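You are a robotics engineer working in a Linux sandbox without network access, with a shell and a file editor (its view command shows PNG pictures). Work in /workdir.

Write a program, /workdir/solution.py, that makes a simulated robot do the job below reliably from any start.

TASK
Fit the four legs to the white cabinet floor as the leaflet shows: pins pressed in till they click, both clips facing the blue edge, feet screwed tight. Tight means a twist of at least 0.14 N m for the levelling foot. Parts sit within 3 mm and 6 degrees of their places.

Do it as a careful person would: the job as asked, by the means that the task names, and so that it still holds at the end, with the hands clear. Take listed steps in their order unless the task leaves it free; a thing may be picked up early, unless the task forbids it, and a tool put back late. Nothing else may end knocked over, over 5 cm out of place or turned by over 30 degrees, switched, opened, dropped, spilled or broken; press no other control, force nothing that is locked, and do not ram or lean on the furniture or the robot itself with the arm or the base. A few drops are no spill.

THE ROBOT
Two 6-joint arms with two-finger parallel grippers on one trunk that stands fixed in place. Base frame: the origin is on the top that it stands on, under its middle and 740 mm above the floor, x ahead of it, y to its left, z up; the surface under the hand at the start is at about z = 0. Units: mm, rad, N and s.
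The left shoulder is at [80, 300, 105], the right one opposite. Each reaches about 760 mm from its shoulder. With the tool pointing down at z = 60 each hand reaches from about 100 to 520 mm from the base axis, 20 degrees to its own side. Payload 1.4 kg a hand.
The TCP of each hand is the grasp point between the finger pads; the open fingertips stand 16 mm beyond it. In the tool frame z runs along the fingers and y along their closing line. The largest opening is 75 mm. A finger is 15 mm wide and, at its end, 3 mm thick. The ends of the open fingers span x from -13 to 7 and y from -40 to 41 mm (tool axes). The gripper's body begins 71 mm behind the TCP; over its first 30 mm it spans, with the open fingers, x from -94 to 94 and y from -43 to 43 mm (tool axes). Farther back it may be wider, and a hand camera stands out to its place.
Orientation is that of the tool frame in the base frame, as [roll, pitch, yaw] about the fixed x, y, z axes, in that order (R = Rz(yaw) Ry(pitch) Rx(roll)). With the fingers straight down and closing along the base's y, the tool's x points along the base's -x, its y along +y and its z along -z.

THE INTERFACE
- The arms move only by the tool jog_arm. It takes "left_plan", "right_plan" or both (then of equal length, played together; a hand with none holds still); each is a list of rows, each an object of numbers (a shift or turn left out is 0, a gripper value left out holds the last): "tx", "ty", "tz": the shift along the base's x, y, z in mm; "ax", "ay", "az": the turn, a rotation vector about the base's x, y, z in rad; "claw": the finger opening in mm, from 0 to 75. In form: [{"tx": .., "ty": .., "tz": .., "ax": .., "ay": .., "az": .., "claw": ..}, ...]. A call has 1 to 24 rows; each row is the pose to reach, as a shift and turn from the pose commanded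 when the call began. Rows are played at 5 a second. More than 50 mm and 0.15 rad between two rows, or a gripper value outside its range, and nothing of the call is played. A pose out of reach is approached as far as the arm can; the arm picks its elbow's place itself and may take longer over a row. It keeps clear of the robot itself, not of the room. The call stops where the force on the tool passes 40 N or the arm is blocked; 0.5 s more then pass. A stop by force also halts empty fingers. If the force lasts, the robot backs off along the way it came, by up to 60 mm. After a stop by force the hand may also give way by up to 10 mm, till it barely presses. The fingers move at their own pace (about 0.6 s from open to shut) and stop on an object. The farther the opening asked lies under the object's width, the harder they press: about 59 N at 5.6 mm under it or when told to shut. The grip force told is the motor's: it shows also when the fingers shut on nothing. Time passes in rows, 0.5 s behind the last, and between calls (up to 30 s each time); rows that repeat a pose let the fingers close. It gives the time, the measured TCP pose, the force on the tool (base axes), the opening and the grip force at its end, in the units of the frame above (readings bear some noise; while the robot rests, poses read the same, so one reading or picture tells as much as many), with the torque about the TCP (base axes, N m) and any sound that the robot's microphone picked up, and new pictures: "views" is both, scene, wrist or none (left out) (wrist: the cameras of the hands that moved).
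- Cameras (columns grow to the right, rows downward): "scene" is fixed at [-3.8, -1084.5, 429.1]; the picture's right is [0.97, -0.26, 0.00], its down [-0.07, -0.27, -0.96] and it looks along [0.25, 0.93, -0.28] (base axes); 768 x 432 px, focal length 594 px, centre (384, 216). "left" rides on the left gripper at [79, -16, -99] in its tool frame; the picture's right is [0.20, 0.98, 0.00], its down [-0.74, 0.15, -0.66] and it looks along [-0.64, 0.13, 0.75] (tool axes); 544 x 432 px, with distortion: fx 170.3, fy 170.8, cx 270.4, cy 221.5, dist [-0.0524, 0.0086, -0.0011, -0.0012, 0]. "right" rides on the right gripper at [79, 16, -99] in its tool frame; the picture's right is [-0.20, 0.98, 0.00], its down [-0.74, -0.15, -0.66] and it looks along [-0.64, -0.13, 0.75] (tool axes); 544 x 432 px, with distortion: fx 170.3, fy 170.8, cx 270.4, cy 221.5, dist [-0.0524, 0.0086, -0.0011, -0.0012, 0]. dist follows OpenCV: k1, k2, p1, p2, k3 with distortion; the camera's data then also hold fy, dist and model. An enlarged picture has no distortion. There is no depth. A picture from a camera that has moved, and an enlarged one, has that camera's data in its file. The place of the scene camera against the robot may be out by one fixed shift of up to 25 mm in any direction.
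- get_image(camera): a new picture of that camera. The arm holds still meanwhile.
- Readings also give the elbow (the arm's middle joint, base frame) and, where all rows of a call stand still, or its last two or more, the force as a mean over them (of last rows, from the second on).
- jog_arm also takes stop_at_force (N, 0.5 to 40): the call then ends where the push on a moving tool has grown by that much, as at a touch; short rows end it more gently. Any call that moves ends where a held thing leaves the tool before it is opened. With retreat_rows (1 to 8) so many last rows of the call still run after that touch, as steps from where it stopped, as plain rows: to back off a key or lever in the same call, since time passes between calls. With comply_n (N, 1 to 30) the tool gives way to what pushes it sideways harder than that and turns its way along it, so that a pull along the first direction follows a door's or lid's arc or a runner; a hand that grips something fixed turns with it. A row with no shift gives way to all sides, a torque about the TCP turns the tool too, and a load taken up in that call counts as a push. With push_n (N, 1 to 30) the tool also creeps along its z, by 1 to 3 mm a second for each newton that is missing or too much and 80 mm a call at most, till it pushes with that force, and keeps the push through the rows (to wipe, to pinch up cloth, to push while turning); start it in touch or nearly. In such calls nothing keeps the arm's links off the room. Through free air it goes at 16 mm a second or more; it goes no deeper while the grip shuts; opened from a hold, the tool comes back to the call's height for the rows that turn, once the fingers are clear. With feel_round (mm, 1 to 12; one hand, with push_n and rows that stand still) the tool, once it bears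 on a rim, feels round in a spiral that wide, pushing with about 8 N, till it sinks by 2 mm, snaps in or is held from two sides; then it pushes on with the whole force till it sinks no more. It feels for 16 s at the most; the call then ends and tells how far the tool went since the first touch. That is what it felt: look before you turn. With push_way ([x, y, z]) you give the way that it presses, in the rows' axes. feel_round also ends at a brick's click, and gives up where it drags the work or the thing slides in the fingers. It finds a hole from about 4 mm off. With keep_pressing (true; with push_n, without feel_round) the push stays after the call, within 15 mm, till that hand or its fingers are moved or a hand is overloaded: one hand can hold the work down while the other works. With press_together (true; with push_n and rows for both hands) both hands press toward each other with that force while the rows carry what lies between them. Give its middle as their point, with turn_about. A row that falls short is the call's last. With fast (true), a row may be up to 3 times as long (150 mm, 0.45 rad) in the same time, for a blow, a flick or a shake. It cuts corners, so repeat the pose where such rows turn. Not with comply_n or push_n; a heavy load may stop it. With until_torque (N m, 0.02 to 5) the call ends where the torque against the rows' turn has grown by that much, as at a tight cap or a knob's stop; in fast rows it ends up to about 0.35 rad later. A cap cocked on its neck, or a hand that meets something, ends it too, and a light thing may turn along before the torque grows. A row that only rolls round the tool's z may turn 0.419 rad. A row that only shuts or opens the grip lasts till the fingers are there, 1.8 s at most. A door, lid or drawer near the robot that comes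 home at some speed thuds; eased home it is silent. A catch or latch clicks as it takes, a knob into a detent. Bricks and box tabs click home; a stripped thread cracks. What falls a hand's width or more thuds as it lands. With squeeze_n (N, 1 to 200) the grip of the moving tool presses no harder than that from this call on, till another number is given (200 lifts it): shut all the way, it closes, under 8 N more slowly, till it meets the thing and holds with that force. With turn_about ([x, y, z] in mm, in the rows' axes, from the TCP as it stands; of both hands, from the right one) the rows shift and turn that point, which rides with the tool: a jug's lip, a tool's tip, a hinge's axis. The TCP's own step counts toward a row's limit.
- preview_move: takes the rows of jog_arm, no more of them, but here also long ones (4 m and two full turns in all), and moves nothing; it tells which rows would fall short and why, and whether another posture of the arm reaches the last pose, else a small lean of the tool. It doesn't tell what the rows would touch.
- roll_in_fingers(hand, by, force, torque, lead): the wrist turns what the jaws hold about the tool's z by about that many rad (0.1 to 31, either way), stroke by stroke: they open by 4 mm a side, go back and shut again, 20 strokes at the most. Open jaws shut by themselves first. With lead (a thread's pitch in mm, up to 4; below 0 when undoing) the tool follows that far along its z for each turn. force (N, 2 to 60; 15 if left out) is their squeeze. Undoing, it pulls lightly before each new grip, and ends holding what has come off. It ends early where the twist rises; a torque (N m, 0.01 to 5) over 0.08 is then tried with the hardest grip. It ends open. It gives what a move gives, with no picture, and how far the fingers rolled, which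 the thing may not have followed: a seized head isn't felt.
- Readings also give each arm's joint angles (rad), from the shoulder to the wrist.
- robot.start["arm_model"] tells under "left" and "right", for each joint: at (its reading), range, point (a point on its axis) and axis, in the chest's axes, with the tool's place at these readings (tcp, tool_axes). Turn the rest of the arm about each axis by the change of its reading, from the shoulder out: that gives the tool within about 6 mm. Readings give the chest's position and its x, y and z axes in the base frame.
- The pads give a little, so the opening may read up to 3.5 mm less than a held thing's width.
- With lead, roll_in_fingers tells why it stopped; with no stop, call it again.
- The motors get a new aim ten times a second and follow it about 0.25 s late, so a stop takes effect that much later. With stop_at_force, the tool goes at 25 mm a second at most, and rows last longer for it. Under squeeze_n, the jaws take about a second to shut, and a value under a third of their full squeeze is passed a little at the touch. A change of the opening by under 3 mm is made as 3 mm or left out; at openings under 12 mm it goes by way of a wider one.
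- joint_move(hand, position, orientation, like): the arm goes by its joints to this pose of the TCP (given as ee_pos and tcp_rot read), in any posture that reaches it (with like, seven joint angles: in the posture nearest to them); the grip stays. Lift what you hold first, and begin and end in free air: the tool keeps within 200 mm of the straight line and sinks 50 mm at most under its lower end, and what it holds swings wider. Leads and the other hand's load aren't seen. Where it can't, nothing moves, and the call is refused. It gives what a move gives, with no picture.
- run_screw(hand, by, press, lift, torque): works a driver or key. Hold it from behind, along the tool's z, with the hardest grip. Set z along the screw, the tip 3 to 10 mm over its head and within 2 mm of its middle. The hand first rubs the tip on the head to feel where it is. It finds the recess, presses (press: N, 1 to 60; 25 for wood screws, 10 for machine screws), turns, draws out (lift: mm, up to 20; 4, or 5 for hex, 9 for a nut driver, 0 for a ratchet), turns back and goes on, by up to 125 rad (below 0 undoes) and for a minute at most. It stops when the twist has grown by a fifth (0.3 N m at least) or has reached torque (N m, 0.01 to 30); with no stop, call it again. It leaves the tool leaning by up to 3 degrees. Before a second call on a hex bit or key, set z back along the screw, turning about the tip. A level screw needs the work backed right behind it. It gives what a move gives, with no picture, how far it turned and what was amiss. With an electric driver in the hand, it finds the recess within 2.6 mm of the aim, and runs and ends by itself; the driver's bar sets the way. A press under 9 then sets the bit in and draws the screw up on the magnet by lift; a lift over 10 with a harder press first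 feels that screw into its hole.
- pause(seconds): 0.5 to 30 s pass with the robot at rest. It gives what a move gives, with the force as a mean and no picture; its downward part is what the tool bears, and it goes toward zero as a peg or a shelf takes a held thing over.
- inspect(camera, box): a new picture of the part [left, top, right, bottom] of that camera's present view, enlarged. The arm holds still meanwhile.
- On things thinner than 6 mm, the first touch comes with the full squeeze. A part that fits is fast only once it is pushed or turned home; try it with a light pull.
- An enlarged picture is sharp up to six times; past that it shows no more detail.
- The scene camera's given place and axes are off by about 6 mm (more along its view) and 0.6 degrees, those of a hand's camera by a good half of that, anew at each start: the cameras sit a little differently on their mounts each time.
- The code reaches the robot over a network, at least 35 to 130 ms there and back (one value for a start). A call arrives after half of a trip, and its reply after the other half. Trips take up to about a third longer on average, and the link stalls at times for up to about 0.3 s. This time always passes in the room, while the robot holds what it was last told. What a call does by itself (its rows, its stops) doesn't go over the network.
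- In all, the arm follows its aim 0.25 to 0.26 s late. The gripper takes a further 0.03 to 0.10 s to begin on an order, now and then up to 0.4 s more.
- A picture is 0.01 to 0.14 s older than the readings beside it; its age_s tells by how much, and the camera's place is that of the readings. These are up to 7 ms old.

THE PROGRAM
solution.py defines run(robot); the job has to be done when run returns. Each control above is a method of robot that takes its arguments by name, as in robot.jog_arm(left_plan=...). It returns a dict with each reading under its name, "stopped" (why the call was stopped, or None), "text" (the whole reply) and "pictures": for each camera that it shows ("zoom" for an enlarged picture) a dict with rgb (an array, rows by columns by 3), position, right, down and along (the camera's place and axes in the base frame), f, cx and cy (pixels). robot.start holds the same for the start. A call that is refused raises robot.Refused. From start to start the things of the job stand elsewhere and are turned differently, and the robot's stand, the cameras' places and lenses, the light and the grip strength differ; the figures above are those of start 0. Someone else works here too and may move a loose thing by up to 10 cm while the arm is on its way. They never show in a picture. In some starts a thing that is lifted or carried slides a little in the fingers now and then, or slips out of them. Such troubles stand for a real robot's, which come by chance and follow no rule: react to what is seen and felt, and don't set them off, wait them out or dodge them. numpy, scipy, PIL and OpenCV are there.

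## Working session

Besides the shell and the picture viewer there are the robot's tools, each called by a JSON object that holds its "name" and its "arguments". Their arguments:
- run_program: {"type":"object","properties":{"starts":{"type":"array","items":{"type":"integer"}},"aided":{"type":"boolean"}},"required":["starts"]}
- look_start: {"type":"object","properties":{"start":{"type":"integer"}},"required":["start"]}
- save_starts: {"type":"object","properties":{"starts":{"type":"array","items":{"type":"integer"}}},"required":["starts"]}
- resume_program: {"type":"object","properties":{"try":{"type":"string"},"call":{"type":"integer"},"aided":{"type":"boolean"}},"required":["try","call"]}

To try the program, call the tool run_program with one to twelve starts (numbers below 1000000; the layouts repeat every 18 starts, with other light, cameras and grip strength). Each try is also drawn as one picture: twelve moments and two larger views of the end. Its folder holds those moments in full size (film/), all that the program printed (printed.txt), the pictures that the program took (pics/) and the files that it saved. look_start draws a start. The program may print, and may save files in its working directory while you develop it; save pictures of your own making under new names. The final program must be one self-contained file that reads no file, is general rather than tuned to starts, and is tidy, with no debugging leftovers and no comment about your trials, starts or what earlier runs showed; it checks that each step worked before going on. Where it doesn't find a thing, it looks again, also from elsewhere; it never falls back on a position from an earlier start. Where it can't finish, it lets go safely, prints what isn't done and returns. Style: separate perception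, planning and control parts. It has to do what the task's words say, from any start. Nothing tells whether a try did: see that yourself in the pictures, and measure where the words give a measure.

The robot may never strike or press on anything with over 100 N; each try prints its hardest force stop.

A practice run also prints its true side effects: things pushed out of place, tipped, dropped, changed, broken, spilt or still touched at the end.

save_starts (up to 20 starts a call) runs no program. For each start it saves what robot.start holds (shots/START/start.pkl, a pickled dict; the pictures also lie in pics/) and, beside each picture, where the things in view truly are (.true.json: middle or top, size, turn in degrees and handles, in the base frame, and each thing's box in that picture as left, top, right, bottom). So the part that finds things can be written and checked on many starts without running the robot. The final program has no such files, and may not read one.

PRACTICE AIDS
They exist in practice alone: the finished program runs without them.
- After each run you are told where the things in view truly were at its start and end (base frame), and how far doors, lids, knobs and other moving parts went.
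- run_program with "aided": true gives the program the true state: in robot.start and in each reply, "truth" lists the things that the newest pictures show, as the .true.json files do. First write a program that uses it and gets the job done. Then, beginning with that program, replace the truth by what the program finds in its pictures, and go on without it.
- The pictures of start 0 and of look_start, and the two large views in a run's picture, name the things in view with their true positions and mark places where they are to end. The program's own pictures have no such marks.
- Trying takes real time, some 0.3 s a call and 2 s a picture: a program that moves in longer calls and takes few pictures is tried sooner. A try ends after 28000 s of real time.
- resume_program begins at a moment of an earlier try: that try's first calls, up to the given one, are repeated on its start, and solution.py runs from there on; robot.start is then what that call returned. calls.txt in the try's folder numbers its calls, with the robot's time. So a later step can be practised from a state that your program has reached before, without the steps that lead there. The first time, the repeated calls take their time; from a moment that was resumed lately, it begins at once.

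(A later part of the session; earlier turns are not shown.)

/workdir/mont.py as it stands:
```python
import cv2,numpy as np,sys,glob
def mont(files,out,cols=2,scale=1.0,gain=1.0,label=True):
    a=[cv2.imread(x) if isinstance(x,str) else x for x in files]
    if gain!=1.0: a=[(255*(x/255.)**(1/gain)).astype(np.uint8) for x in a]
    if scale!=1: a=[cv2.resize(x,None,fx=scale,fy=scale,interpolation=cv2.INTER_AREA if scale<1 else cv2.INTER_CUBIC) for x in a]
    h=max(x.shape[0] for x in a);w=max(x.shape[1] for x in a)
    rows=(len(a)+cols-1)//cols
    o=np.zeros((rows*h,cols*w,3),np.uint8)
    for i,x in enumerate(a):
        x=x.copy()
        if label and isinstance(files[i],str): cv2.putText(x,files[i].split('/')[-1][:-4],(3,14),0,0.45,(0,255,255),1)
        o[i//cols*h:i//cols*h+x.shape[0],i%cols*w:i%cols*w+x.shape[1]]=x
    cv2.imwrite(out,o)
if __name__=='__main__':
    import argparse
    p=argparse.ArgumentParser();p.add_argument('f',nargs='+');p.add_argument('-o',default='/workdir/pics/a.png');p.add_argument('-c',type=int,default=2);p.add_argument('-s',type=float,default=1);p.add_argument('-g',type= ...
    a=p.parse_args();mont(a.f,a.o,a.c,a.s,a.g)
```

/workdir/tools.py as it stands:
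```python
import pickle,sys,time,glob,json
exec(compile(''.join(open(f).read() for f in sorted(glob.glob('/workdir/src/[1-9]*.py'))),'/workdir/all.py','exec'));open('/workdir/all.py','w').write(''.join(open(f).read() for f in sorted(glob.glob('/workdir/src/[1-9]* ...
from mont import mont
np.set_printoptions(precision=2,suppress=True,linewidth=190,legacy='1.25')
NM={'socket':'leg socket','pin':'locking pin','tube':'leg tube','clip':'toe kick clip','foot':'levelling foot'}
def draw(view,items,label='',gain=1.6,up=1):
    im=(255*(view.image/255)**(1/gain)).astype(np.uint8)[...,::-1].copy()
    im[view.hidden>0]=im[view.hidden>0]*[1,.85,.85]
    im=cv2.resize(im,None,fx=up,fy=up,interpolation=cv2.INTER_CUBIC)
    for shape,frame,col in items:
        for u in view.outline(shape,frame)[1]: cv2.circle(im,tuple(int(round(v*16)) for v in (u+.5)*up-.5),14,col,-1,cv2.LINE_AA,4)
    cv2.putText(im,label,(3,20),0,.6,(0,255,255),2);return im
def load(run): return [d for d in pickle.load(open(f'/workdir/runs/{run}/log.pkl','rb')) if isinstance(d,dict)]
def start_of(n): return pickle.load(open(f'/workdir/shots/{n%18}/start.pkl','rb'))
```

```bash
cd /workdir && ls && wc -l src/*.py tools.py
```

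```text
all.py
an1.py
an10.py
an2.py
an3.py
an4.py
an5.py
an6.py
an7.py
an8.py
an9.py
cal.pkl
cal2.pkl
exp.py
exp_head.py
exp_leg.py
exp_old1.py
fit1.pkl
kin.py
lib0.py
mkx.sh
mont.py
old
pics
plot.py
runs
shots
showlog.py
solution.py
src
start0
t1.py
t2.py
t3.py
t4.py
t5.py
t6.py
t7.py
t8.py
tools.py
vis0.py
  223 src/10_geometry.py
  226 src/20_shapes.py
  280 src/30_vision.py
  109 src/40_scene.py
  246 src/50_planning.py
   14 tools.py
 1098 total
```

```bash
cd /workdir && cat src/10_geometry.py src/20_shapes.py
```

```text
"""Fit four legs to a cabinet floor: sockets, pins, tubes, toe kick clips and levelling feet."""

import copy
import itertools
from dataclasses import dataclass

import cv2
import numpy as np
from scipy.ndimage import distance_transform_edt, gaussian_filter1d
from scipy.sparse.csgraph import dijkstra
from scipy.spatial.transform import Rotation

# ======================================================================================
# Geometry
# ======================================================================================

UP = np.array([0.0, 0.0, 1.0])
TOOL_DOWN = np.diag([-1.0, 1.0, -1.0])
LEVER = 200.0  # mm per rad, to weigh turns against shifts


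def turn(vector):
    return Rotation.from_rotvec(vector).as_matrix()


def turn_vector(matrix):
    return Rotation.from_matrix(matrix).as_rotvec()


def pose(rotation=np.eye(3), position=(0.0, 0.0, 0.0)):
    rotation, position = np.asarray(rotation, float), np.asarray(position, float)
    out = np.zeros(np.broadcast_shapes(rotation.shape[:-2], position.shape[:-1]) + (4, 4))
    out[..., :3, :3], out[..., :3, 3], out[..., 3, 3] = rotation, position, 1.0
    return out


def upright(position, yaw=0.0):
    return pose(turn(np.multiply.outer(yaw, UP)), position)


def shifted(frame, shift):
    return pose(frame[..., :3, :3], frame[..., :3, 3] + np.asarray(shift, float))


def nudged(frame, step):
    """The frame shifted by step[:3] and turned about its origin by step[3:] / LEVER."""
    return pose(turn(step[3:] / LEVER) @ frame[:3, :3], frame[:3, 3] + step[:3])


def difference(a, b):
    """The step that nudges frame b onto frame a."""
    spin = turn_vector(a[..., :3, :3] @ np.swapaxes(b[..., :3, :3], -1, -2))
    return np.concatenate([a[..., :3, 3] - b[..., :3, 3], LEVER * spin], -1)


def carry(frame, points):
    return points @ np.swapaxes(frame[..., :3, :3], -1, -2) + frame[..., None, :3, 3]


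def inverse(frame):
    return np.linalg.inv(frame)


def length(vectors):
    return np.linalg.norm(vectors, axis=-1)


def unit(vectors):
    return vectors / (length(vectors)[..., None] + 1e-12)


def gap_to_segment(points, start, end):
    run = end - start
    along = np.clip(((points - start) * run).sum(-1) / (run * run).sum(-1), 0, 1)
    return length(points - start - along[..., None] * run)


def orthonormal(matrix):
    u, _, v = np.linalg.svd(matrix)
    return u @ v


def yaw_of(frame):
    return np.arctan2(frame[1, 0] - frame[0, 1], frame[0, 0] + frame[1, 1])


def tilt_of(frame):
    return np.degrees(np.arccos(np.clip(frame[2, 2], -1, 1)))


def wrapped(angle):
    return (angle + np.pi) % (2 * np.pi) - np.pi


def hand_axes(yaw, lean=0.0):
    """Fingers down, closing level; a positive lean swings the wrist toward the camera's side."""
    yaw, lean = np.broadcast_arrays(yaw, lean)
    return Rotation.from_euler("ZY", np.stack([yaw, -lean], -1)).as_matrix() @ TOOL_DOWN


def gauss_newton(residual, x, rounds, step=1e-3):
    for _ in range(rounds):
        r = residual(x)
        jacobian = np.stack([(residual(x + step * e) - r) / step for e in np.eye(len(x))], 1)
        x = x - np.linalg.lstsq(jacobian, r, rcond=None)[0]
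    return x


class Kinematics:
    """One arm's chain, with the corrections that turn its readings into true poses."""

    JOINTS = [0, 1, 3, 4, 5, 6]
    # Joint offsets, sag per N m, camera mount, stand: expected values and their spread.
    EXPECTED = np.array([0, 0.5, 1.1, 0, 0, 0] + [0.1, 0, 1.9, 2.2] + [0] * 6 + [0, 0, 0, 0, -2.2, 0])
    SPREAD = np.array([2.5, 1.5, 2, 10, 8, 10] + [0.1, 0.1, 0.6, 0.6] + [2.3] * 3 + [1.1] * 3
                      + [18, 10, 3, 0.8, 0.6, 0.4])

    def __init__(self, start, side):
        model, chest = start["arm_model"][side], np.array(start["chest position"], float)
        self.sign = 1.0 if side == "left" else -1.0
        self.home = np.array(model["at"])[self.JOINTS]
        self.limits = np.array(model["range"])[self.JOINTS]
        self.points = np.array(model["point"])[self.JOINTS] + chest
        self.axes = unit(np.array(model["axis"])[self.JOINTS])
        self.tool = pose(orthonormal(np.array(model["tool_axes"]).T), np.array(model["tcp"]) + chest)
        self.base = self.points[0, :2]
        self.cross = np.cross(self.axes[:, None], np.eye(3)).transpose(0, 2, 1)
        s = self.sign
        view = np.array([[0.204 * s, 0.979, 0], [-0.738, 0.153 * s, -0.657], [-0.643, 0.134 * s, 0.754]])
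        self.nominal_mount = pose(orthonormal(view.T), [79, -16 * s, -99])
        self.set_errors(self.EXPECTED)

    def set_errors(self, errors):
        self.errors = errors
        self.mount = nudged(self.nominal_mount, errors[10:16])
        self.stand = nudged(pose(position=self.points[0]), errors[16:]) @ pose(position=-self.points[0])

    def links(self, q):
        """How each link is displaced from its place at the start, for joint angles q."""
        angle = (np.asarray(q) - self.home)[..., None, None]
        spin = np.eye(3) + np.sin(angle) * self.cross + (1 - np.cos(angle)) * (self.cross @ self.cross)
        out = pose(spin, self.points - (spin @ self.points[..., None])[..., 0])
        for i in range(1, 6):
            out[..., i, :, :] = out[..., i - 1, :, :] @ out[..., i, :, :]
        return out

    def joint_lines(self, links):
        spin = links[..., :3, :3]
        return ((spin @ self.points[..., None])[..., 0] + links[..., :3, 3],
                (spin @ self.axes[..., None])[..., 0])

    def bent(self, q):
        """The angles that the joints truly stand at when they read q."""
        links = self.links(q)
        p, a = self.joint_lines(links)
        tcp = (links[..., 5, :, :] @ self.tool)[..., :3, 3]
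        centres = np.stack([(p[..., 1, :] + p[..., 2, :]) / 2, (p[..., 2, :] + p[..., 3, :]) / 2,
                            p[..., 4, :], 0.7 * p[..., 5, :] + 0.3 * tcp], -2)
        borne = np.array([[1.4, 1, 0.45, 1], [0, 1, 0.45, 1], [0, 0, 0.45, 1], [0, 0, 0, 1]]) * 9.81e-3
        moment = borne @ centres - borne.sum(1)[:, None] * p[..., 1:5, :]
        out = q + self.errors[:6] / LEVER
        out[..., 1:5] += (np.cross(moment, -UP) * a[..., 1:5, :]).sum(-1) * self.errors[6:10] / LEVER
        return out

    def read_pose(self, q):
        return self.links(q)[..., 5, :, :] @ self.tool

    def true_links(self, q):
        return self.stand @ self.links(self.bent(q))

    def true_pose(self, q):
        return self.true_links(q)[..., 5, :, :] @ self.tool

    def torques(self, q, force, point):
        """The joint torques (N m) that make a point of the tool push with a force."""
        links = self.true_links(q)
        p, a = self.joint_lines(links)
        return (np.cross(carry(links[..., 5, :, :] @ self.tool, point[None]) - p, force) * a).sum(-1) / 1000

    def toward(self, q, goal):
        """One Newton step of the joints toward read poses, and by how much these were missed before."""
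        links = self.links(q)
        p, a = self.joint_lines(links)
        now = links[..., 5, :, :] @ self.tool
        miss = difference(goal, now)
        jac = np.concatenate([np.cross(a, now[..., None, :3, 3] - p), LEVER * a], -1)
        step = np.linalg.solve(jac @ np.swapaxes(jac, -1, -2) + np.eye(6), jac @ miss[..., None])
        return q + np.clip(step[..., 0], -0.2, 0.2), length(miss)

    def solve(self, targets):
        """Joint readings for true tool poses, and the room left to the joints' ends (rad; below 0 if out of reach)."""
        goal = inverse(self.stand) @ np.asarray(targets).reshape(-1, 4, 4)
        q = self._closed_form(goal)
        for _ in range(3):
            q, miss = self.toward(q, goal)
        q = 2 * q - self.bent(q)
        room = np.minimum(np.minimum(q - self.limits[:, 0], self.limits[:, 1] - q).min(1), q[:, 2] - 0.4)
        shape = np.shape(targets)[:-2]
        return q.reshape(shape + (6,)), np.where(miss < 1.0, room - 0.025, -1.0).reshape(shape)

    def _closed_form(self, goal):
        """Elbow-up angles for a turret, three parallel joints and a two-axis wrist."""
        p, a = self.points, self.axes
        centre = p[5] + a[5] * ((p[4] - p[5]) @ a[5])
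        motion = goal @ inverse(self.tool)
        wrist = carry(motion, centre[None])[:, 0]
        swing = wrapped(np.arctan2(*(wrist[:, :2] - self.base).T[::-1])
                        - np.arctan2(*(centre[:2] - self.base)[::-1]))
        axes = np.stack([a[1], a[4], np.cross(a[1], a[4])], 1)
        rest = axes.T @ turn(-swing[:, None] * UP) @ motion[:, :3, :3] @ axes
        pitch, side, roll = Rotation.from_matrix(rest).as_euler("XYZ").T

        def flat(point):
            return np.hypot(*(point[..., :2] - self.base).T) + 1j * point[..., 2]

        upper, fore = flat(p[2]) - flat(p[1]), flat(p[3]) - flat(p[2])
        span = flat(wrist) - (flat(centre) - flat(p[3])) * np.exp(-1j * pitch) - flat(p[1])
        far = np.clip(np.abs(span), 60, abs(upper) + abs(fore) - 1)
        lift = np.arccos(np.clip((far ** 2 + abs(upper) ** 2 - abs(fore) ** 2) / (2 * far * abs(upper)), -1, 1))
        new_upper = abs(upper) * np.exp(1j * (np.angle(span) + lift))
        first, second = -np.angle(new_upper / upper), -np.angle((span - new_upper) / fore)
        return self.home + np.stack([swing * a[0, 2], first, second - first, pitch - second, side,
                                     roll * np.sign(axes[:, 2] @ a[5])], 1)


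# ======================================================================================
# Shapes of the things and of the hand
# ======================================================================================

BOARD_HALF, BOARD_TOP, BLUE_FROM, HOLE_RADIUS = 135.0, 18.0, -124.25, 10.15
HOLES = np.array([[-85.0, -85, 0], [-85, 85, 0], [85, -85, 0], [85, 85, 0]])  # the first two at the blue edge
GREEN, WHITE, GREY, DARK, BLUE, YELLOW, OTHER = (1 << bit for bit in range(7))


def ring(radius, height, count=16):
    angle = np.arange(count) * 2 * np.pi / count
    return np.stack([radius * np.cos(angle), radius * np.sin(angle), np.full(count, float(height))], 1)


def lattice(*lines):
    return np.array(list(itertools.product(*map(np.atleast_1d, lines))), float)


def box_corners(low, high):
    return lattice(*zip(low, high))


class Board:
    """The top of the cabinet floor; its blue edge lies toward -x."""

    patches = [(lattice((-112, 0, 120), (-120, 0, 120), BOARD_TOP), WHITE),
               (lattice(-131, np.linspace(-120, 120, 5), 14), BLUE),
               (np.vstack([lattice((-160, 165), (-80, 80), 0), lattice((-80, 80), (-160, 160), 0)]), GREEN | DARK)]
    hulls = [box_corners((-BOARD_HALF - 2, -BOARD_HALF, 0), (BOARD_HALF, BOARD_HALF, BOARD_TOP))]

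    def __init__(self):
        along = np.linspace(-0.96, 0.96, 60)[:, None]
        middle, half = (BOARD_HALF + BLUE_FROM) / 2, (BOARD_HALF - BLUE_FROM) / 2
        sides = [((BLUE_FROM, 0), (0, BOARD_HALF), (-1, 0)), ((BOARD_HALF, 0), (0, BOARD_HALF), (1, 0)),
                 ((middle, BOARD_HALF), (half, 0), (0, 1)), ((middle, -BOARD_HALF), (half, 0), (0, -1))]
        points = [a + along * b for a, b, _ in sides] + [(hole + ring(HOLE_RADIUS, 0, 20))[:, :2] for hole in HOLES]
        darker = [np.tile(n, (60, 1)) for _, _, n in sides] + [-ring(1, 0, 20)[:, :2] for _ in HOLES]
        self.points = np.c_[np.vstack(points), np.full(sum(map(len, points)), BOARD_TOP)]
        self.darker = np.c_[np.vstack(darker), np.zeros(len(self.points))]
        self.painted = (np.arange(len(self.points)) < 60) | (np.arange(len(self.points)) >= 240)

    def contours(self, eye):
        """Points on the edges that show from the eye, their tangents, and the way to the darker side."""
        shows = self.painted | (((eye - self.points) * self.darker).sum(1) < 0)
        return self.points[shows], np.cross(UP, self.darker[shows]), self.darker[shows]


class Hole:
    """One hole of the cabinet floor, about its own axis."""

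    def contours(self, eye):
        out = ring(1, 0, 48)
        return ring(HOLE_RADIUS, BOARD_TOP, 48), np.cross(UP, out), -out


class Leaflet:
    """The sheet that leans back behind the work, about the middle of its lower edge."""

    HALF, SLOPE = 210.0, 297.0 * np.array([np.sin(0.5), 0, np.cos(0.5)])
    patches = [(lattice(0, np.linspace(-200, 200, 6), 0) + SLOPE * 0.04, WHITE),
               (lattice(0, (-202, 202), 0) + SLOPE * 0.3, WHITE),
               (lattice(-9, np.linspace(-190, 190, 6), 0), GREEN),
               (lattice((0, 25), (-220, 220), 0), GREEN | DARK)]
    hulls = [lattice(0, (-HALF, HALF), 0).repeat(2, 0) + np.outer([0, 1, 0, 1], SLOPE)]

    def contours(self, eye):
        along, side = np.linspace(0.03, 0.97, 40)[:, None], np.array([0, self.HALF, 0])
        points = np.vstack([side * (2 * along - 1), side + along * self.SLOPE, along * self.SLOPE - side])
        return (points, unit(np.repeat([side, self.SLOPE, self.SLOPE], 40, 0)),
                unit(np.repeat([-self.SLOPE, side, -side], 40, 0)))


class Turned:
    """A round part. Its section runs counter-clockwise in (radius, height); marks are changes of colour."""

    def __init__(self, section, marks=(), solids=(), plates=()):
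        self.section = np.array(section, float)
        self.marks, self.solids, self.plates = marks, solids, plates
        self.radius, self.height = self.section.max(0)
        self.spacing = min(1.5, self.radius / 10)
        self.hulls = [np.vstack([ring(r, low), ring(r, high)]) for r, low, high in solids]
        self.hulls += [box_corners(*plate) for plate in plates]
        filled = np.zeros((int(self.height * 8) + 9, int(self.radius * 8) + 9), np.uint8)
        cv2.fillPoly(filled, [np.round(self.section * 8 + 4).astype(np.int32)], 1)
        filled[:, :4] = filled[:, 4:5]
        self.filled = cv2.erode(filled, np.ones((3, 3), np.uint8)) > 0

    def contains(self, points):
        r = np.clip(np.hypot(points[..., 0], points[..., 1]) * 8 + 4.5, 0, self.filled.shape[1] - 1).astype(int)
        z = np.clip(points[..., 2] * 8 + 4.5, 0, self.filled.shape[0] - 1).astype(int)
        inside = self.filled[z, r]
        for low, high in self.plates:
            inside |= ((points > np.add(low, 0.2)) & (points < np.subtract(high, 0.2))).all(-1)
        return inside

    def hides(self, points, eye):
        steps = np.r_[0.6:6:0.6, 6:max(self.height, 2 * self.radius) * 1.3:1.5]
        return self.contains(points[:, None] + unit(eye - points)[:, None] * steps[:, None]).any(1)

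    def contours(self, eye):
        v, spacing = self.section, self.spacing
        run = np.roll(v, -1, 0) - v
        normal = unit(np.c_[run[:, 1], -run[:, 0]])
        far, bearing = np.hypot(eye[0], eye[1]), np.arctan2(eye[1], eye[0])
        points, tangents = [], []
        for i, (r, z) in enumerate(v):
            (nr, nz), (pr, pz) = normal[i], normal[i - 1]
            if r > 0:
                out = ring(1, 0, max(16, int(2 * np.pi * r / spacing)))
                toward = out @ eye - r
                faces, before = nr * toward + nz * (eye[2] - z) > 0, pr * toward + pz * (eye[2] - z) > 0
                keep = (faces != before) & (pr * nz - pz * nr > 0) | faces & before & (i in self.marks)
                points.append(out[keep] * r + UP * z)
                tangents.append(np.cross(UP, out[keep]))
            graze = (r - nz * (eye[2] - z) / nr) / max(far, 1e-6) if nr > 0.2 else 2
            count = int(np.hypot(*run[i]) / spacing)
            if abs(graze) < 1 and count > 1:
                line = v[i] + run[i] * ((np.arange(count) + 0.5) / count)[:, None]
                for angle in bearing + np.arccos(graze) * np.array([-1, 1]):
                    frame = np.array([[np.cos(angle), np.sin(angle), 0], UP])
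                    points.append(line @ frame)
                    tangents.append(np.tile(unit(run[i]) @ frame, (count, 1)))
        for low, high in self.plates[:1]:
            self._plate_outline(np.array(low, float), np.array(high, float), eye, spacing, points, tangents)
        points, tangents = np.vstack(points), np.vstack(tangents)
        shows = ~self.hides(points, eye)
        return points[shows], tangents[shows], np.zeros((shows.sum(), 3))

    @staticmethod
    def _plate_outline(low, high, eye, spacing, points, tangents):
        for axis, a, b in ((0, 1, 2), (1, 0, 2), (2, 0, 1)):
            for at_a, at_b in itertools.product((low, high), repeat=2):
                faces = [eye[k] < low[k] if at is low else eye[k] > high[k] for k, at in ((a, at_a), (b, at_b))]
                if faces[0] != faces[1]:
                    line = np.arange(low[axis] + spacing, high[axis] - spacing / 2, spacing)
                    edge = np.zeros((len(line), 3))
                    edge[:, axis], edge[:, a], edge[:, b] = line, at_a[a], at_b[b]
                    points.append(edge)
                    tangents.append(np.tile(np.eye(3)[axis], (len(line), 1)))


@dataclass(eq=False)
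class Kind:
    """A kind of part. Heights are those of its lowest point, above the table."""
    name: str
    shape: Turned
    patches: list  # points of the standing part and around it, with the colours that they show
    holes: tuple  # the legs that get one
    width: float  # between the fingers
    hold: float  # where the pads take it, above its lowest point
    entry: float  # as it meets the mouth that it goes into
    seat: float  # when it is home
    host: "Kind" = None
    rest: float = 0.0  # as it is laid out


BOARD, HOLE, LEAFLET = Board(), Hole(), Leaflet()
SOCKET = Kind(
    "socket",
    Turned([(4.3, 0), (9, 0), (10, 1), (10, 11), (28, 11), (28, 15), (27, 16), (21.6, 16), (21.6, 34.1), (20.7, 35),
            (18.3, 35), (16.5, 33.2), (16.5, 16), (6, 16), (4.3, 14.3)],
           marks=range(5, 15), solids=[(10, 0, 11), (28, 11, 16), (21.6, 16, 35)]),
    [(np.vstack([ring(19, 35, 6), ring(25, 16, 6), ring(0, 25, 1)]), DARK), (ring(35, 0, 10), GREEN | WHITE)],
    holes=(0, 1, 2, 3), width=43.2, hold=28, entry=18, seat=7)
PIN = Kind(
    "pin",
    Turned([(0, 0), (3, 0), (4, 1), (4, 14), (8, 14), (8, 28), (8.25, 29), (8.25, 42), (8, 43), (7, 44), (0, 44)],
           marks=(9,), solids=[(4, 0, 14), (8.25, 14, 44)]),
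    [(lattice(0, 0, (20, 30, 40)), YELLOW), (ring(15, 40, 6), GREEN | WHITE | GREY | DARK | OTHER)],
    holes=(0, 1, 2, 3), width=16.5, hold=38, entry=23, seat=9, host=SOCKET, rest=5)
TUBE = Kind(
    "tube",
    Turned([(12.4, 0), (15, 0), (16, 1), (16, 72.2), (16, 79), (15, 80), (13.6, 80), (12.4, 78.8), (12.4, 71.8)],
           marks=(3, 5, 6, 7, 8), solids=[(16, 0, 80)]),
    [(lattice(0, 0, (5, 25, 45, 60)), DARK), (ring(14, 79, 8), GREY), (ring(25, 0, 8), GREEN | WHITE)],
    holes=(0, 1, 2, 3), width=32, hold=58, entry=42, seat=23, host=SOCKET)
CLIP = Kind(
    "clip",
    Turned([(16.6, 0.8), (20.6, 0.8), (20.6, 13.1), (16.6, 13.1)], marks=(2, 3), solids=[(20.6, 0, 14)],
           plates=[((-30, -20.8, -0.2), (-26.3, 20.8, 13)), ((-26.3, -5.5, 0.8), (-19.5, 5.5, 13))]),
    [(ring(18.6, 12, 10), GREY | DARK), (ring(4, 0, 3), GREEN | WHITE), (ring(38, 0, 8), GREEN | WHITE)],
    holes=(0, 1), width=41.2, hold=11.5, entry=102.2, seat=41.5, host=TUBE)
FOOT = Kind(
    "foot",
    Turned([(0, 0), (10, 0), (11.5, 1.5), (11.5, 26), (24.9, 26), (24.9, 37.1), (23.9, 38.1), (20, 38.1), (20, 38.5),
            (0, 38.5)], marks=(8,), solids=[(11.5, 0, 26), (25, 26, 38.5)]),
    [(ring(15, 38.5, 6), GREY | WHITE), (ring(24, 35, 8), DARK), (ring(33, 0, 8), GREEN | WHITE)],
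    holes=(0, 1, 2, 3), width=49.8, hold=31, entry=103, seat=78.7, host=TUBE)
KINDS = (SOCKET, PIN, TUBE, CLIP, FOOT)  # in the leaflet's order

CLIP_FACE = 30.0  # from the ring's axis to the outside of its plate
CLIP_PLATE = [(lattice(-28, (-18, -9, 0, 9, 18), 10), GREY | DARK), (ring(29, 4, 8)[[0, 1, 2, 6, 7]], GREEN | WHITE)]
THREAD_START, THREAD_PITCH = 88.0, 3.0  # a foot's height as its thread takes, and its travel in a turn
RACK_RADIUS, RACK_TOP = 31.0, 20.0  # the pins' rack about each pin

PAD = np.array([0.0, 0.0, 8.0])  # the middle between the finger pads, in the tool frame
# A finger by its sections in the tool frame: z, rear x, front x, thickness.
FINGER = np.array([[16, -6, 7, 3], [0, -15, 7, 6], [-20, -30, 8, 12], [-40, -56, 9, 20], [-55, -94, 10, 26],
                   [-71, -94, 10, 26]], float)


def finger_sections(gap, side):
    return np.array([[(x, side * (gap / 2 + y), z) for x in (rear, front) for y in (0, thick)]
                     for z, rear, front, thick in FINGER])


def hand_hulls(gap):
    """Convex pieces of the hand as its own camera sees it, in the tool frame."""
    hulls = [box_corners((-94, -45, -101), (10, 45, -66)), box_corners((-74, -30, -170), (-14, 30, -101))]
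    for cuts in (finger_sections(gap, -1), finger_sections(gap, 1)):
        hulls += [np.vstack(pair) for pair in zip(cuts, cuts[1:])]
    return hulls


def hand_cloud(gap, sign):
    """Balls (x, y, z, radius) in the tool frame that stand for the hand's surface."""
    points = [lattice(np.linspace(-94, 10, 6), np.linspace(-45, 45, 5), -66), lattice((-94, 10), (-45, 0, 45), -101)]
    for cuts in (finger_sections(gap, -1), finger_sections(gap, 1)):
        points += [np.linspace(a, b, 4, endpoint=False).reshape(-1, 3) for a, b in zip(cuts[:4], cuts[1:5])]
        points += [cuts[4], cuts[5]]
    points = np.vstack(points)
    balls = [(85, -16 * sign, -105, 19), (60, -10 * sign, -118, 16), (30, 0, -112, 18), (-44, 0, -130, 34),
             (-44, 0, -190, 62)]
    return np.vstack([np.c_[points, np.zeros(len(points))], balls])
```

```bash
cd /workdir && cat src/30_vision.py
```

```text
# ======================================================================================
# Perception
# ======================================================================================

class View:
    """A picture of a hand's camera, with that camera's true pose."""

    def __init__(self, picture, kinematics, q):
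        self.kinematics, self.q = kinematics, q
        self.image = picture["rgb"].astype(np.float32)
        self.size = np.array(self.image.shape[1::-1])
        self.focal = np.array([picture["f"], picture.get("fy", picture["f"])])
        self.centre = np.array([picture["cx"], picture["cy"]]) - 0.5
        self.lens = np.array(picture.get("dist", np.zeros(5)), float)
        self.hidden = np.zeros(self.image.shape[:2], np.uint8)
        self.colours = None
        self.relocate()

    def relocate(self):
        """Work out the camera's pose from the arm's newest calibration."""
        self.hand = self.kinematics.true_pose(self.q)
        self.camera = self.hand @ self.kinematics.mount

    def distance(self, frame):
        return length(frame[..., :3, 3] - self.camera[:3, 3])

    def project(self, points):
        local = (points - self.camera[:3, 3]) @ self.camera[:3, :3]
        depth = np.maximum(local[..., 2], 0.3 * length(local) + 1e-6)
        x, y = local[..., 0] / depth, local[..., 1] / depth
        k1, k2, p1, p2 = self.lens[:4]
        r2 = x * x + y * y
        gain = 1 + k1 * r2 + k2 * r2 * r2
        return self.centre + self.focal * np.stack([x * gain + 2 * p1 * x * y + p2 * (r2 + 2 * x * x),
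                                                    y * gain + p1 * (r2 + 2 * y * y) + 2 * p2 * x * y], -1)

    def scale(self, point):
        """Pixels per mm at the point."""
        return self.focal[0] / max(30.0, (point - self.camera[:3, 3]) @ self.camera[:3, 2])

    def ahead(self, points):
        return unit(points - self.camera[:3, 3]) @ self.camera[:3, 2] > 0.3

    def without(self, things, margin):
        """The view less the pixels that these (frame, convex pieces) cover, and margin mm around them."""
        view = copy.copy(self)
        view.hidden = self.hidden.copy()
        for frame, hulls in things:
            for hull in hulls:
                points = carry(frame, hull)
                points = ((points[:, None] + points) / 2).reshape(-1, 3) if len(hull) <= 8 else points
                if self.ahead(points).any():
                    outline = cv2.convexHull(np.round(self.project(points)).astype(np.int32))
                    cv2.fillPoly(view.hidden, [outline], 1)
                    cv2.polylines(view.hidden, [outline], True, 1, 1 + int(2 * margin * self.scale(points.mean(0))))
        return view

    def shows(self, pixels, border=4):
        inside = ((pixels > border) & (pixels < self.size - 1 - border)).all(-1)
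        return inside & (self.at(self.hidden, pixels) == 0)

    def at(self, layer, pixels):
        index = np.clip(pixels + 0.5, 0, self.size - 1).astype(int)
        return layer[index[..., 1], index[..., 0]]

    def outline(self, shape, frame):
        """The shape's edges that should show: points in its frame, pixels, normals, and whether these point to dark."""
        points, tangents, darker = shape.contours(carry(inverse(frame), self.camera[None, :3, 3])[0])
        pixels = self.project(carry(frame, points))
        run = unit(self.project(carry(frame, points + 0.1 * tangents)) - pixels)
        normals = np.c_[-run[:, 1], run[:, 0]]
        sign = np.sign(((self.project(carry(frame, points + 0.1 * darker)) - pixels) * normals).sum(1))
        normals[sign < 0] *= -1
        keep = self.shows(pixels)
        return points[keep], pixels[keep], normals[keep], sign[keep] != 0

    def edges(self, pixels, normals, signed, reach):
        """How far along each normal the best edge lies, and how distinct it is (0 to 1)."""
        steps = np.arange(-reach - 2.5, reach + 2.51, 0.5)
        colours = 0
        for aside in (-1, 0, 1):
            grid = (pixels + aside * normals[:, ::-1] * [-1, 1])[:, None] + steps[:, None] * normals[:, None]
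            colours = colours + cv2.remap(self.image, grid.astype(np.float32), None, cv2.INTER_LINEAR,
                                          borderMode=cv2.BORDER_REPLICATE) / 3
        slope = 2 * gaussian_filter1d(colours, 1.5, axis=1, order=1)[:, 4:-4]
        strength = np.where(signed[:, None], np.maximum(-slope[..., 0], 0), np.sqrt((slope ** 2).mean(-1)))
        before, middle, after = strength[:, :-2], strength[:, 1:-1], strength[:, 2:]
        contrast = middle / (colours.mean(-1)[:, 5:-5] + 30)
        peaks = contrast * ((middle >= before) & (middle > after))
        best = (np.sqrt(peaks) * np.exp(-0.5 * (steps[5:-5] / reach) ** 2)).argmax(1)
        row = np.arange(len(best))
        a, b, c = before[row, best], middle[row, best], after[row, best]
        offset = steps[5:-5][best] + np.clip(0.25 * (a - c) / np.minimum(a - 2 * b + c, -1e-6), -0.5, 0.5)
        return offset, np.clip((peaks[row, best] - 0.02) / 0.08, 0, 1)

    def scores(self, shape, frame, candidates, blur):
        """How well the shape's outline lies on edges (0 to 1) for poses near the frame; blur is in mm."""
        points, _, normals, _ = self.outline(shape, frame)
        if len(points) < 12:
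            return np.zeros(len(candidates))
        width = max(1.0, blur * self.scale(frame[:3, 3]))
        smooth = cv2.GaussianBlur(np.log(self.image + 30), None, width)
        slopes = np.stack([cv2.Sobel(smooth, -1, 1, 0), cv2.Sobel(smooth, -1, 0, 1)], -1) * width / 8
        slopes[self.hidden > 0] = 0
        tensor = np.einsum("...ca,...cb->...ab", slopes, slopes) / 3
        every = max(1, len(points) // 120)
        seen, normals = self.at(tensor, self.project(carry(candidates, points[::every]))), normals[::every]
        across = np.einsum("...pab,pa,pb->...p", seen, normals, normals)
        along = np.maximum(seen[..., 0, 0] + seen[..., 1, 1] - across, 0)
        return np.sqrt(np.clip((np.sqrt(np.abs(across)) - np.sqrt(along)) / 0.15, 0, 1)).mean(-1)


class Fit:
    """A shape's pose, fitted to the edges of some views. spread: its prior root covariance, as steps of nudged()."""

    def __init__(self, shape, views, prior, spread, start=None, reaches=(4, 3, 2, 1.5, 1.5)):
        self.frame = prior if start is None else start
        stiffness = np.linalg.inv(spread @ spread.T)
        self.support, self.count, self.information = 0.0, 0, np.zeros((6, 6))
        for reach in reaches:
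            found = [self._matches(shape, view, reach) for view in views]
            jac, miss, weight = (np.concatenate(column) for column in zip(*found))
            if len(miss) < 12:
                self.support, self.count = 0.0, 0
                break
            step, off, width = np.zeros(6), difference(self.frame, prior), max(0.45, reach / 4)
            for _ in range(4):
                trust = weight / (1 + ((miss - jac @ step) / width) ** 2) ** 1.5
                self.information = (jac.T * trust) @ jac / (1.5 * width) ** 2
                step = np.linalg.solve(self.information + stiffness,
                                       (jac.T * trust) @ miss / (1.5 * width) ** 2 - stiffness @ off)
            self.frame = nudged(self.frame, step)
            agree = np.minimum(1, 2 * weight) * (np.abs(miss - jac @ step) < 0.8)
            self.support, self.count = agree.mean(), agree.sum()
        self.doubt = np.sqrt(np.diag(np.linalg.inv(self.information + stiffness)))

    def _matches(self, shape, view, reach):
        points, pixels, normals, signed = view.outline(shape, self.frame)
        if not len(points):
            return np.zeros((0, 6)), np.zeros(0), np.zeros(0)
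        miss, weight = view.edges(pixels, normals, signed, reach)
        moved = np.stack([view.project(carry(nudged(self.frame, 0.01 * e), points)) for e in np.eye(6)], -1)
        return ((moved - pixels[..., None]) * normals[..., None]).sum(1) / 0.01, miss, weight


def spread(shift, tilt, yaw=0.01, axes=np.eye(3)):
    """Root covariance of a pose: mm along the axes, degrees about the first two and about the third."""
    out = np.zeros((6, 6))
    out[:3, :3] = axes * shift
    out[3:, 3:] = axes * np.radians(np.r_[np.broadcast_to(tilt, 2), yaw]) * LEVER
    return out


def around(frame, ways, step=0.8):
    """The poses on a grid about the frame; each of the ways is a step of nudged() that reaches to the grid's end."""
    lines = [np.linspace(-1, 1, 1 + 2 * int(np.ceil(length(way[:3]) / step + length(way[3:]) / 6)))
             for way in ways]
    steps = np.stack(np.meshgrid(*lines), -1).reshape(-1, len(ways)) @ np.array(ways)
    return pose(turn(steps[:, 3:] / LEVER) @ frame[:3, :3], frame[:3, 3] + steps[:, :3])


def locate(shape, view, prior, doubt, ways, tries=3):
    """The best of several fits, begun at the likeliest poses of a grid about the prior."""
    candidates = around(prior, ways)
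    scores, fits = view.scores(shape, prior, candidates, 0.45), []
    for _ in range(tries):
        start = candidates[scores.argmax()]
        fits.append(Fit(shape, [view], prior, doubt, start))
        scores[length(difference(candidates, start) * [1, 1, 1, 0.2, 0.2, 0.2]) < 1.3] = -1
    return max(fits, key=lambda fit: fit.count)


def colour_classes(image):
    """What each pixel of a wide picture looks like; the grey gripper at its lower edge gives the white balance."""
    light = np.log(cv2.GaussianBlur(image, None, 0.7) + 4)
    tint = np.stack([light[..., 1] - light[..., 0], light[..., 1] - light[..., 2]], -1)
    rows, columns = image.shape[:2]
    tint -= np.median(tint[-rows // 8:, columns * 4 // 9:columns * 5 // 9].reshape(-1, 2), 0)
    cool, warm, light = tint[..., 0], tint[..., 1], light.mean(-1)
    green = (cool > 0.06) & (warm > 0.04) & (warm < 0.45)
    light -= np.percentile(light[green], 60) if green.sum() > 2000 else np.median(light)
    plain = (np.abs(cool) < 0.16) & (np.abs(warm) < 0.25)
    return np.select([(warm > 0.85) & (cool > -0.35), (cool > 0.2) & (warm < 0), green & (light > -0.85),
                      light < -0.55, plain & (light > 0.25), plain],
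                     [YELLOW, BLUE, GREEN, DARK, WHITE, GREY], OTHER).astype(np.uint8)


def likeness(views, patches, frames):
    """How well the colours seen agree with a thing's patches (0 to 1), for each of the frames."""
    if len(frames) > 4000:
        return np.concatenate([likeness(views, patches, half) for half in np.array_split(frames, 2)])
    total = np.ones(len(frames))
    for points, colours in patches:
        agree, seen, points = 0.0, 0.0, carry(frames, points)
        for view in views:
            pixels = view.project(points)
            shows = view.shows(pixels, 1)
            agree = agree + (shows & (view.at(view.colours, pixels) & colours > 0)).mean(-1)
            seen = seen + shows.mean(-1)
        total *= agree / (seen + 0.15)
    return total ** (1 / len(patches))


def likeliest(views, patches, frames):
    scores = likeness(views, patches, frames)
    return frames[scores.argmax()], scores.max()


def table_grid(low, high, step, yaws=0.0):
    grid = lattice(np.arange(low[0], high[0] + 0.1, step), np.arange(low[1], high[1] + 0.1, step), yaws)
    return upright(grid * [1, 1, 0], grid[:, 2])


def find_board(view, near=None):
    """The cabinet floor in one wide picture, sought all over the table unless it is known to be near a pose."""
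    reaches = (12, 8, 5, 3, 2, 2)
    if near is None:
        eye, reaches = view.camera[:2, 3], (25, 17) + reaches
        near, score = likeliest([view], BOARD.patches, table_grid(eye - 480, eye + 480, 24, np.arange(24) * np.pi / 12))
        if score < 0.4:
            return None
        frames = near @ table_grid((-24, -24), (24, 24), 6, np.radians(np.arange(-9, 10, 3)))
        near = likeliest([view], BOARD.patches, frames)[0]
    fit = Fit(BOARD, [view], near, spread(25, 4, 5), reaches=reaches)
    return fit if fit.support > 0.7 and fit.count > 90 and fit.doubt.max() < 2.5 else None


def find_leaflet(views, board):
    """The leaflet, which faces the robot from behind the floor."""
    frames = upright(board[:3, 3]) @ table_grid((140, -240), (300, 240), 12, np.radians(np.arange(-20, 21, 4)))
    best = likeliest(views, LEAFLET.patches, frames)[0]
    frames = best @ table_grid((-12, -20), (12, 20), 4, np.radians(np.arange(-4, 5)))
    best = likeliest(views, LEAFLET.patches, frames)[0]
    return Fit(LEAFLET, views, best, spread([5, 5, 0.1], [0.01, 1], 1.5, best[:3, :3]), reaches=(4, 3, 2)).frame


def find_standing(kind, view, near, reach):
    """A part that stands within reach mm of a pose."""
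    turns = [np.r_[0, 0, 0, UP * LEVER * 0.2]] if kind is CLIP else []
    return locate(kind.shape, view, near, spread([reach, reach, 2], 0.5, 8 if turns else 0.01),
                  list(np.eye(6)[:2] * reach) + turns)


def find_held(kind, view, grip, reach):
    """A part between the fingers, within reach mm of where grip (its pose in the tool frame) has it."""
    axes = view.hand[:3, :3]
    ways = [np.r_[axis * far, 0, 0, 0] for axis, far in zip(axes.T, (reach, 1.5, reach))]
    doubt = spread([reach, 1.5, reach], 1, 3 if kind is CLIP else 0.01, (view.hand @ grip)[:3, :3])
    doubt[:3, :3] = axes * [reach, 1.5, reach]
    doubt = np.c_[doubt, np.r_[0, 0, 0, axes[:, 1] * np.radians(reach / 2) * LEVER]]
    return locate(kind.shape, view, view.hand @ grip, doubt, ways)


def sighting(view, fit):
    """A fit of the floor as evidence on the arm: its pose in the camera, and a weight for steps away from it."""
    lever = np.eye(6)
    lever[:3, 3:] = np.cross(fit.frame[:3, 3] - view.camera[:3, 3], np.eye(3)) / LEVER
    covariance = np.linalg.inv(fit.information + 1e-4 * np.eye(6)) + 0.4 ** 2 * lever @ lever.T
    return view.q, inverse(view.camera) @ fit.frame, np.linalg.inv(np.linalg.cholesky(covariance))


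def calibrate(kinematics, sightings, board, board_known):
    """Fit the arm's errors to its sightings of the floor. Returns the floor's pose and the worst misfit."""
    q, seen, weights = map(np.array, zip(*sightings))
    count = len(kinematics.errors)

    def placed(x):
        return upright([x[-3], x[-2], 0], x[-1] / LEVER)

    def residual(x):
        kinematics.set_errors(x[:count])
        miss = difference(kinematics.true_pose(q) @ kinematics.mount @ seen, placed(x))
        return np.r_[(weights @ miss[..., None]).ravel(), (x[:count] - kinematics.EXPECTED) / kinematics.SPREAD,
                     (x[count:] - first[count:]) * (10.0 if board_known else 1e-3)]

    first = np.r_[kinematics.errors, board[:2, 3], yaw_of(board) * LEVER]
    best = gauss_newton(residual, first, 4)
    return placed(best), np.abs(residual(best)[:6 * len(q)]).max()
```

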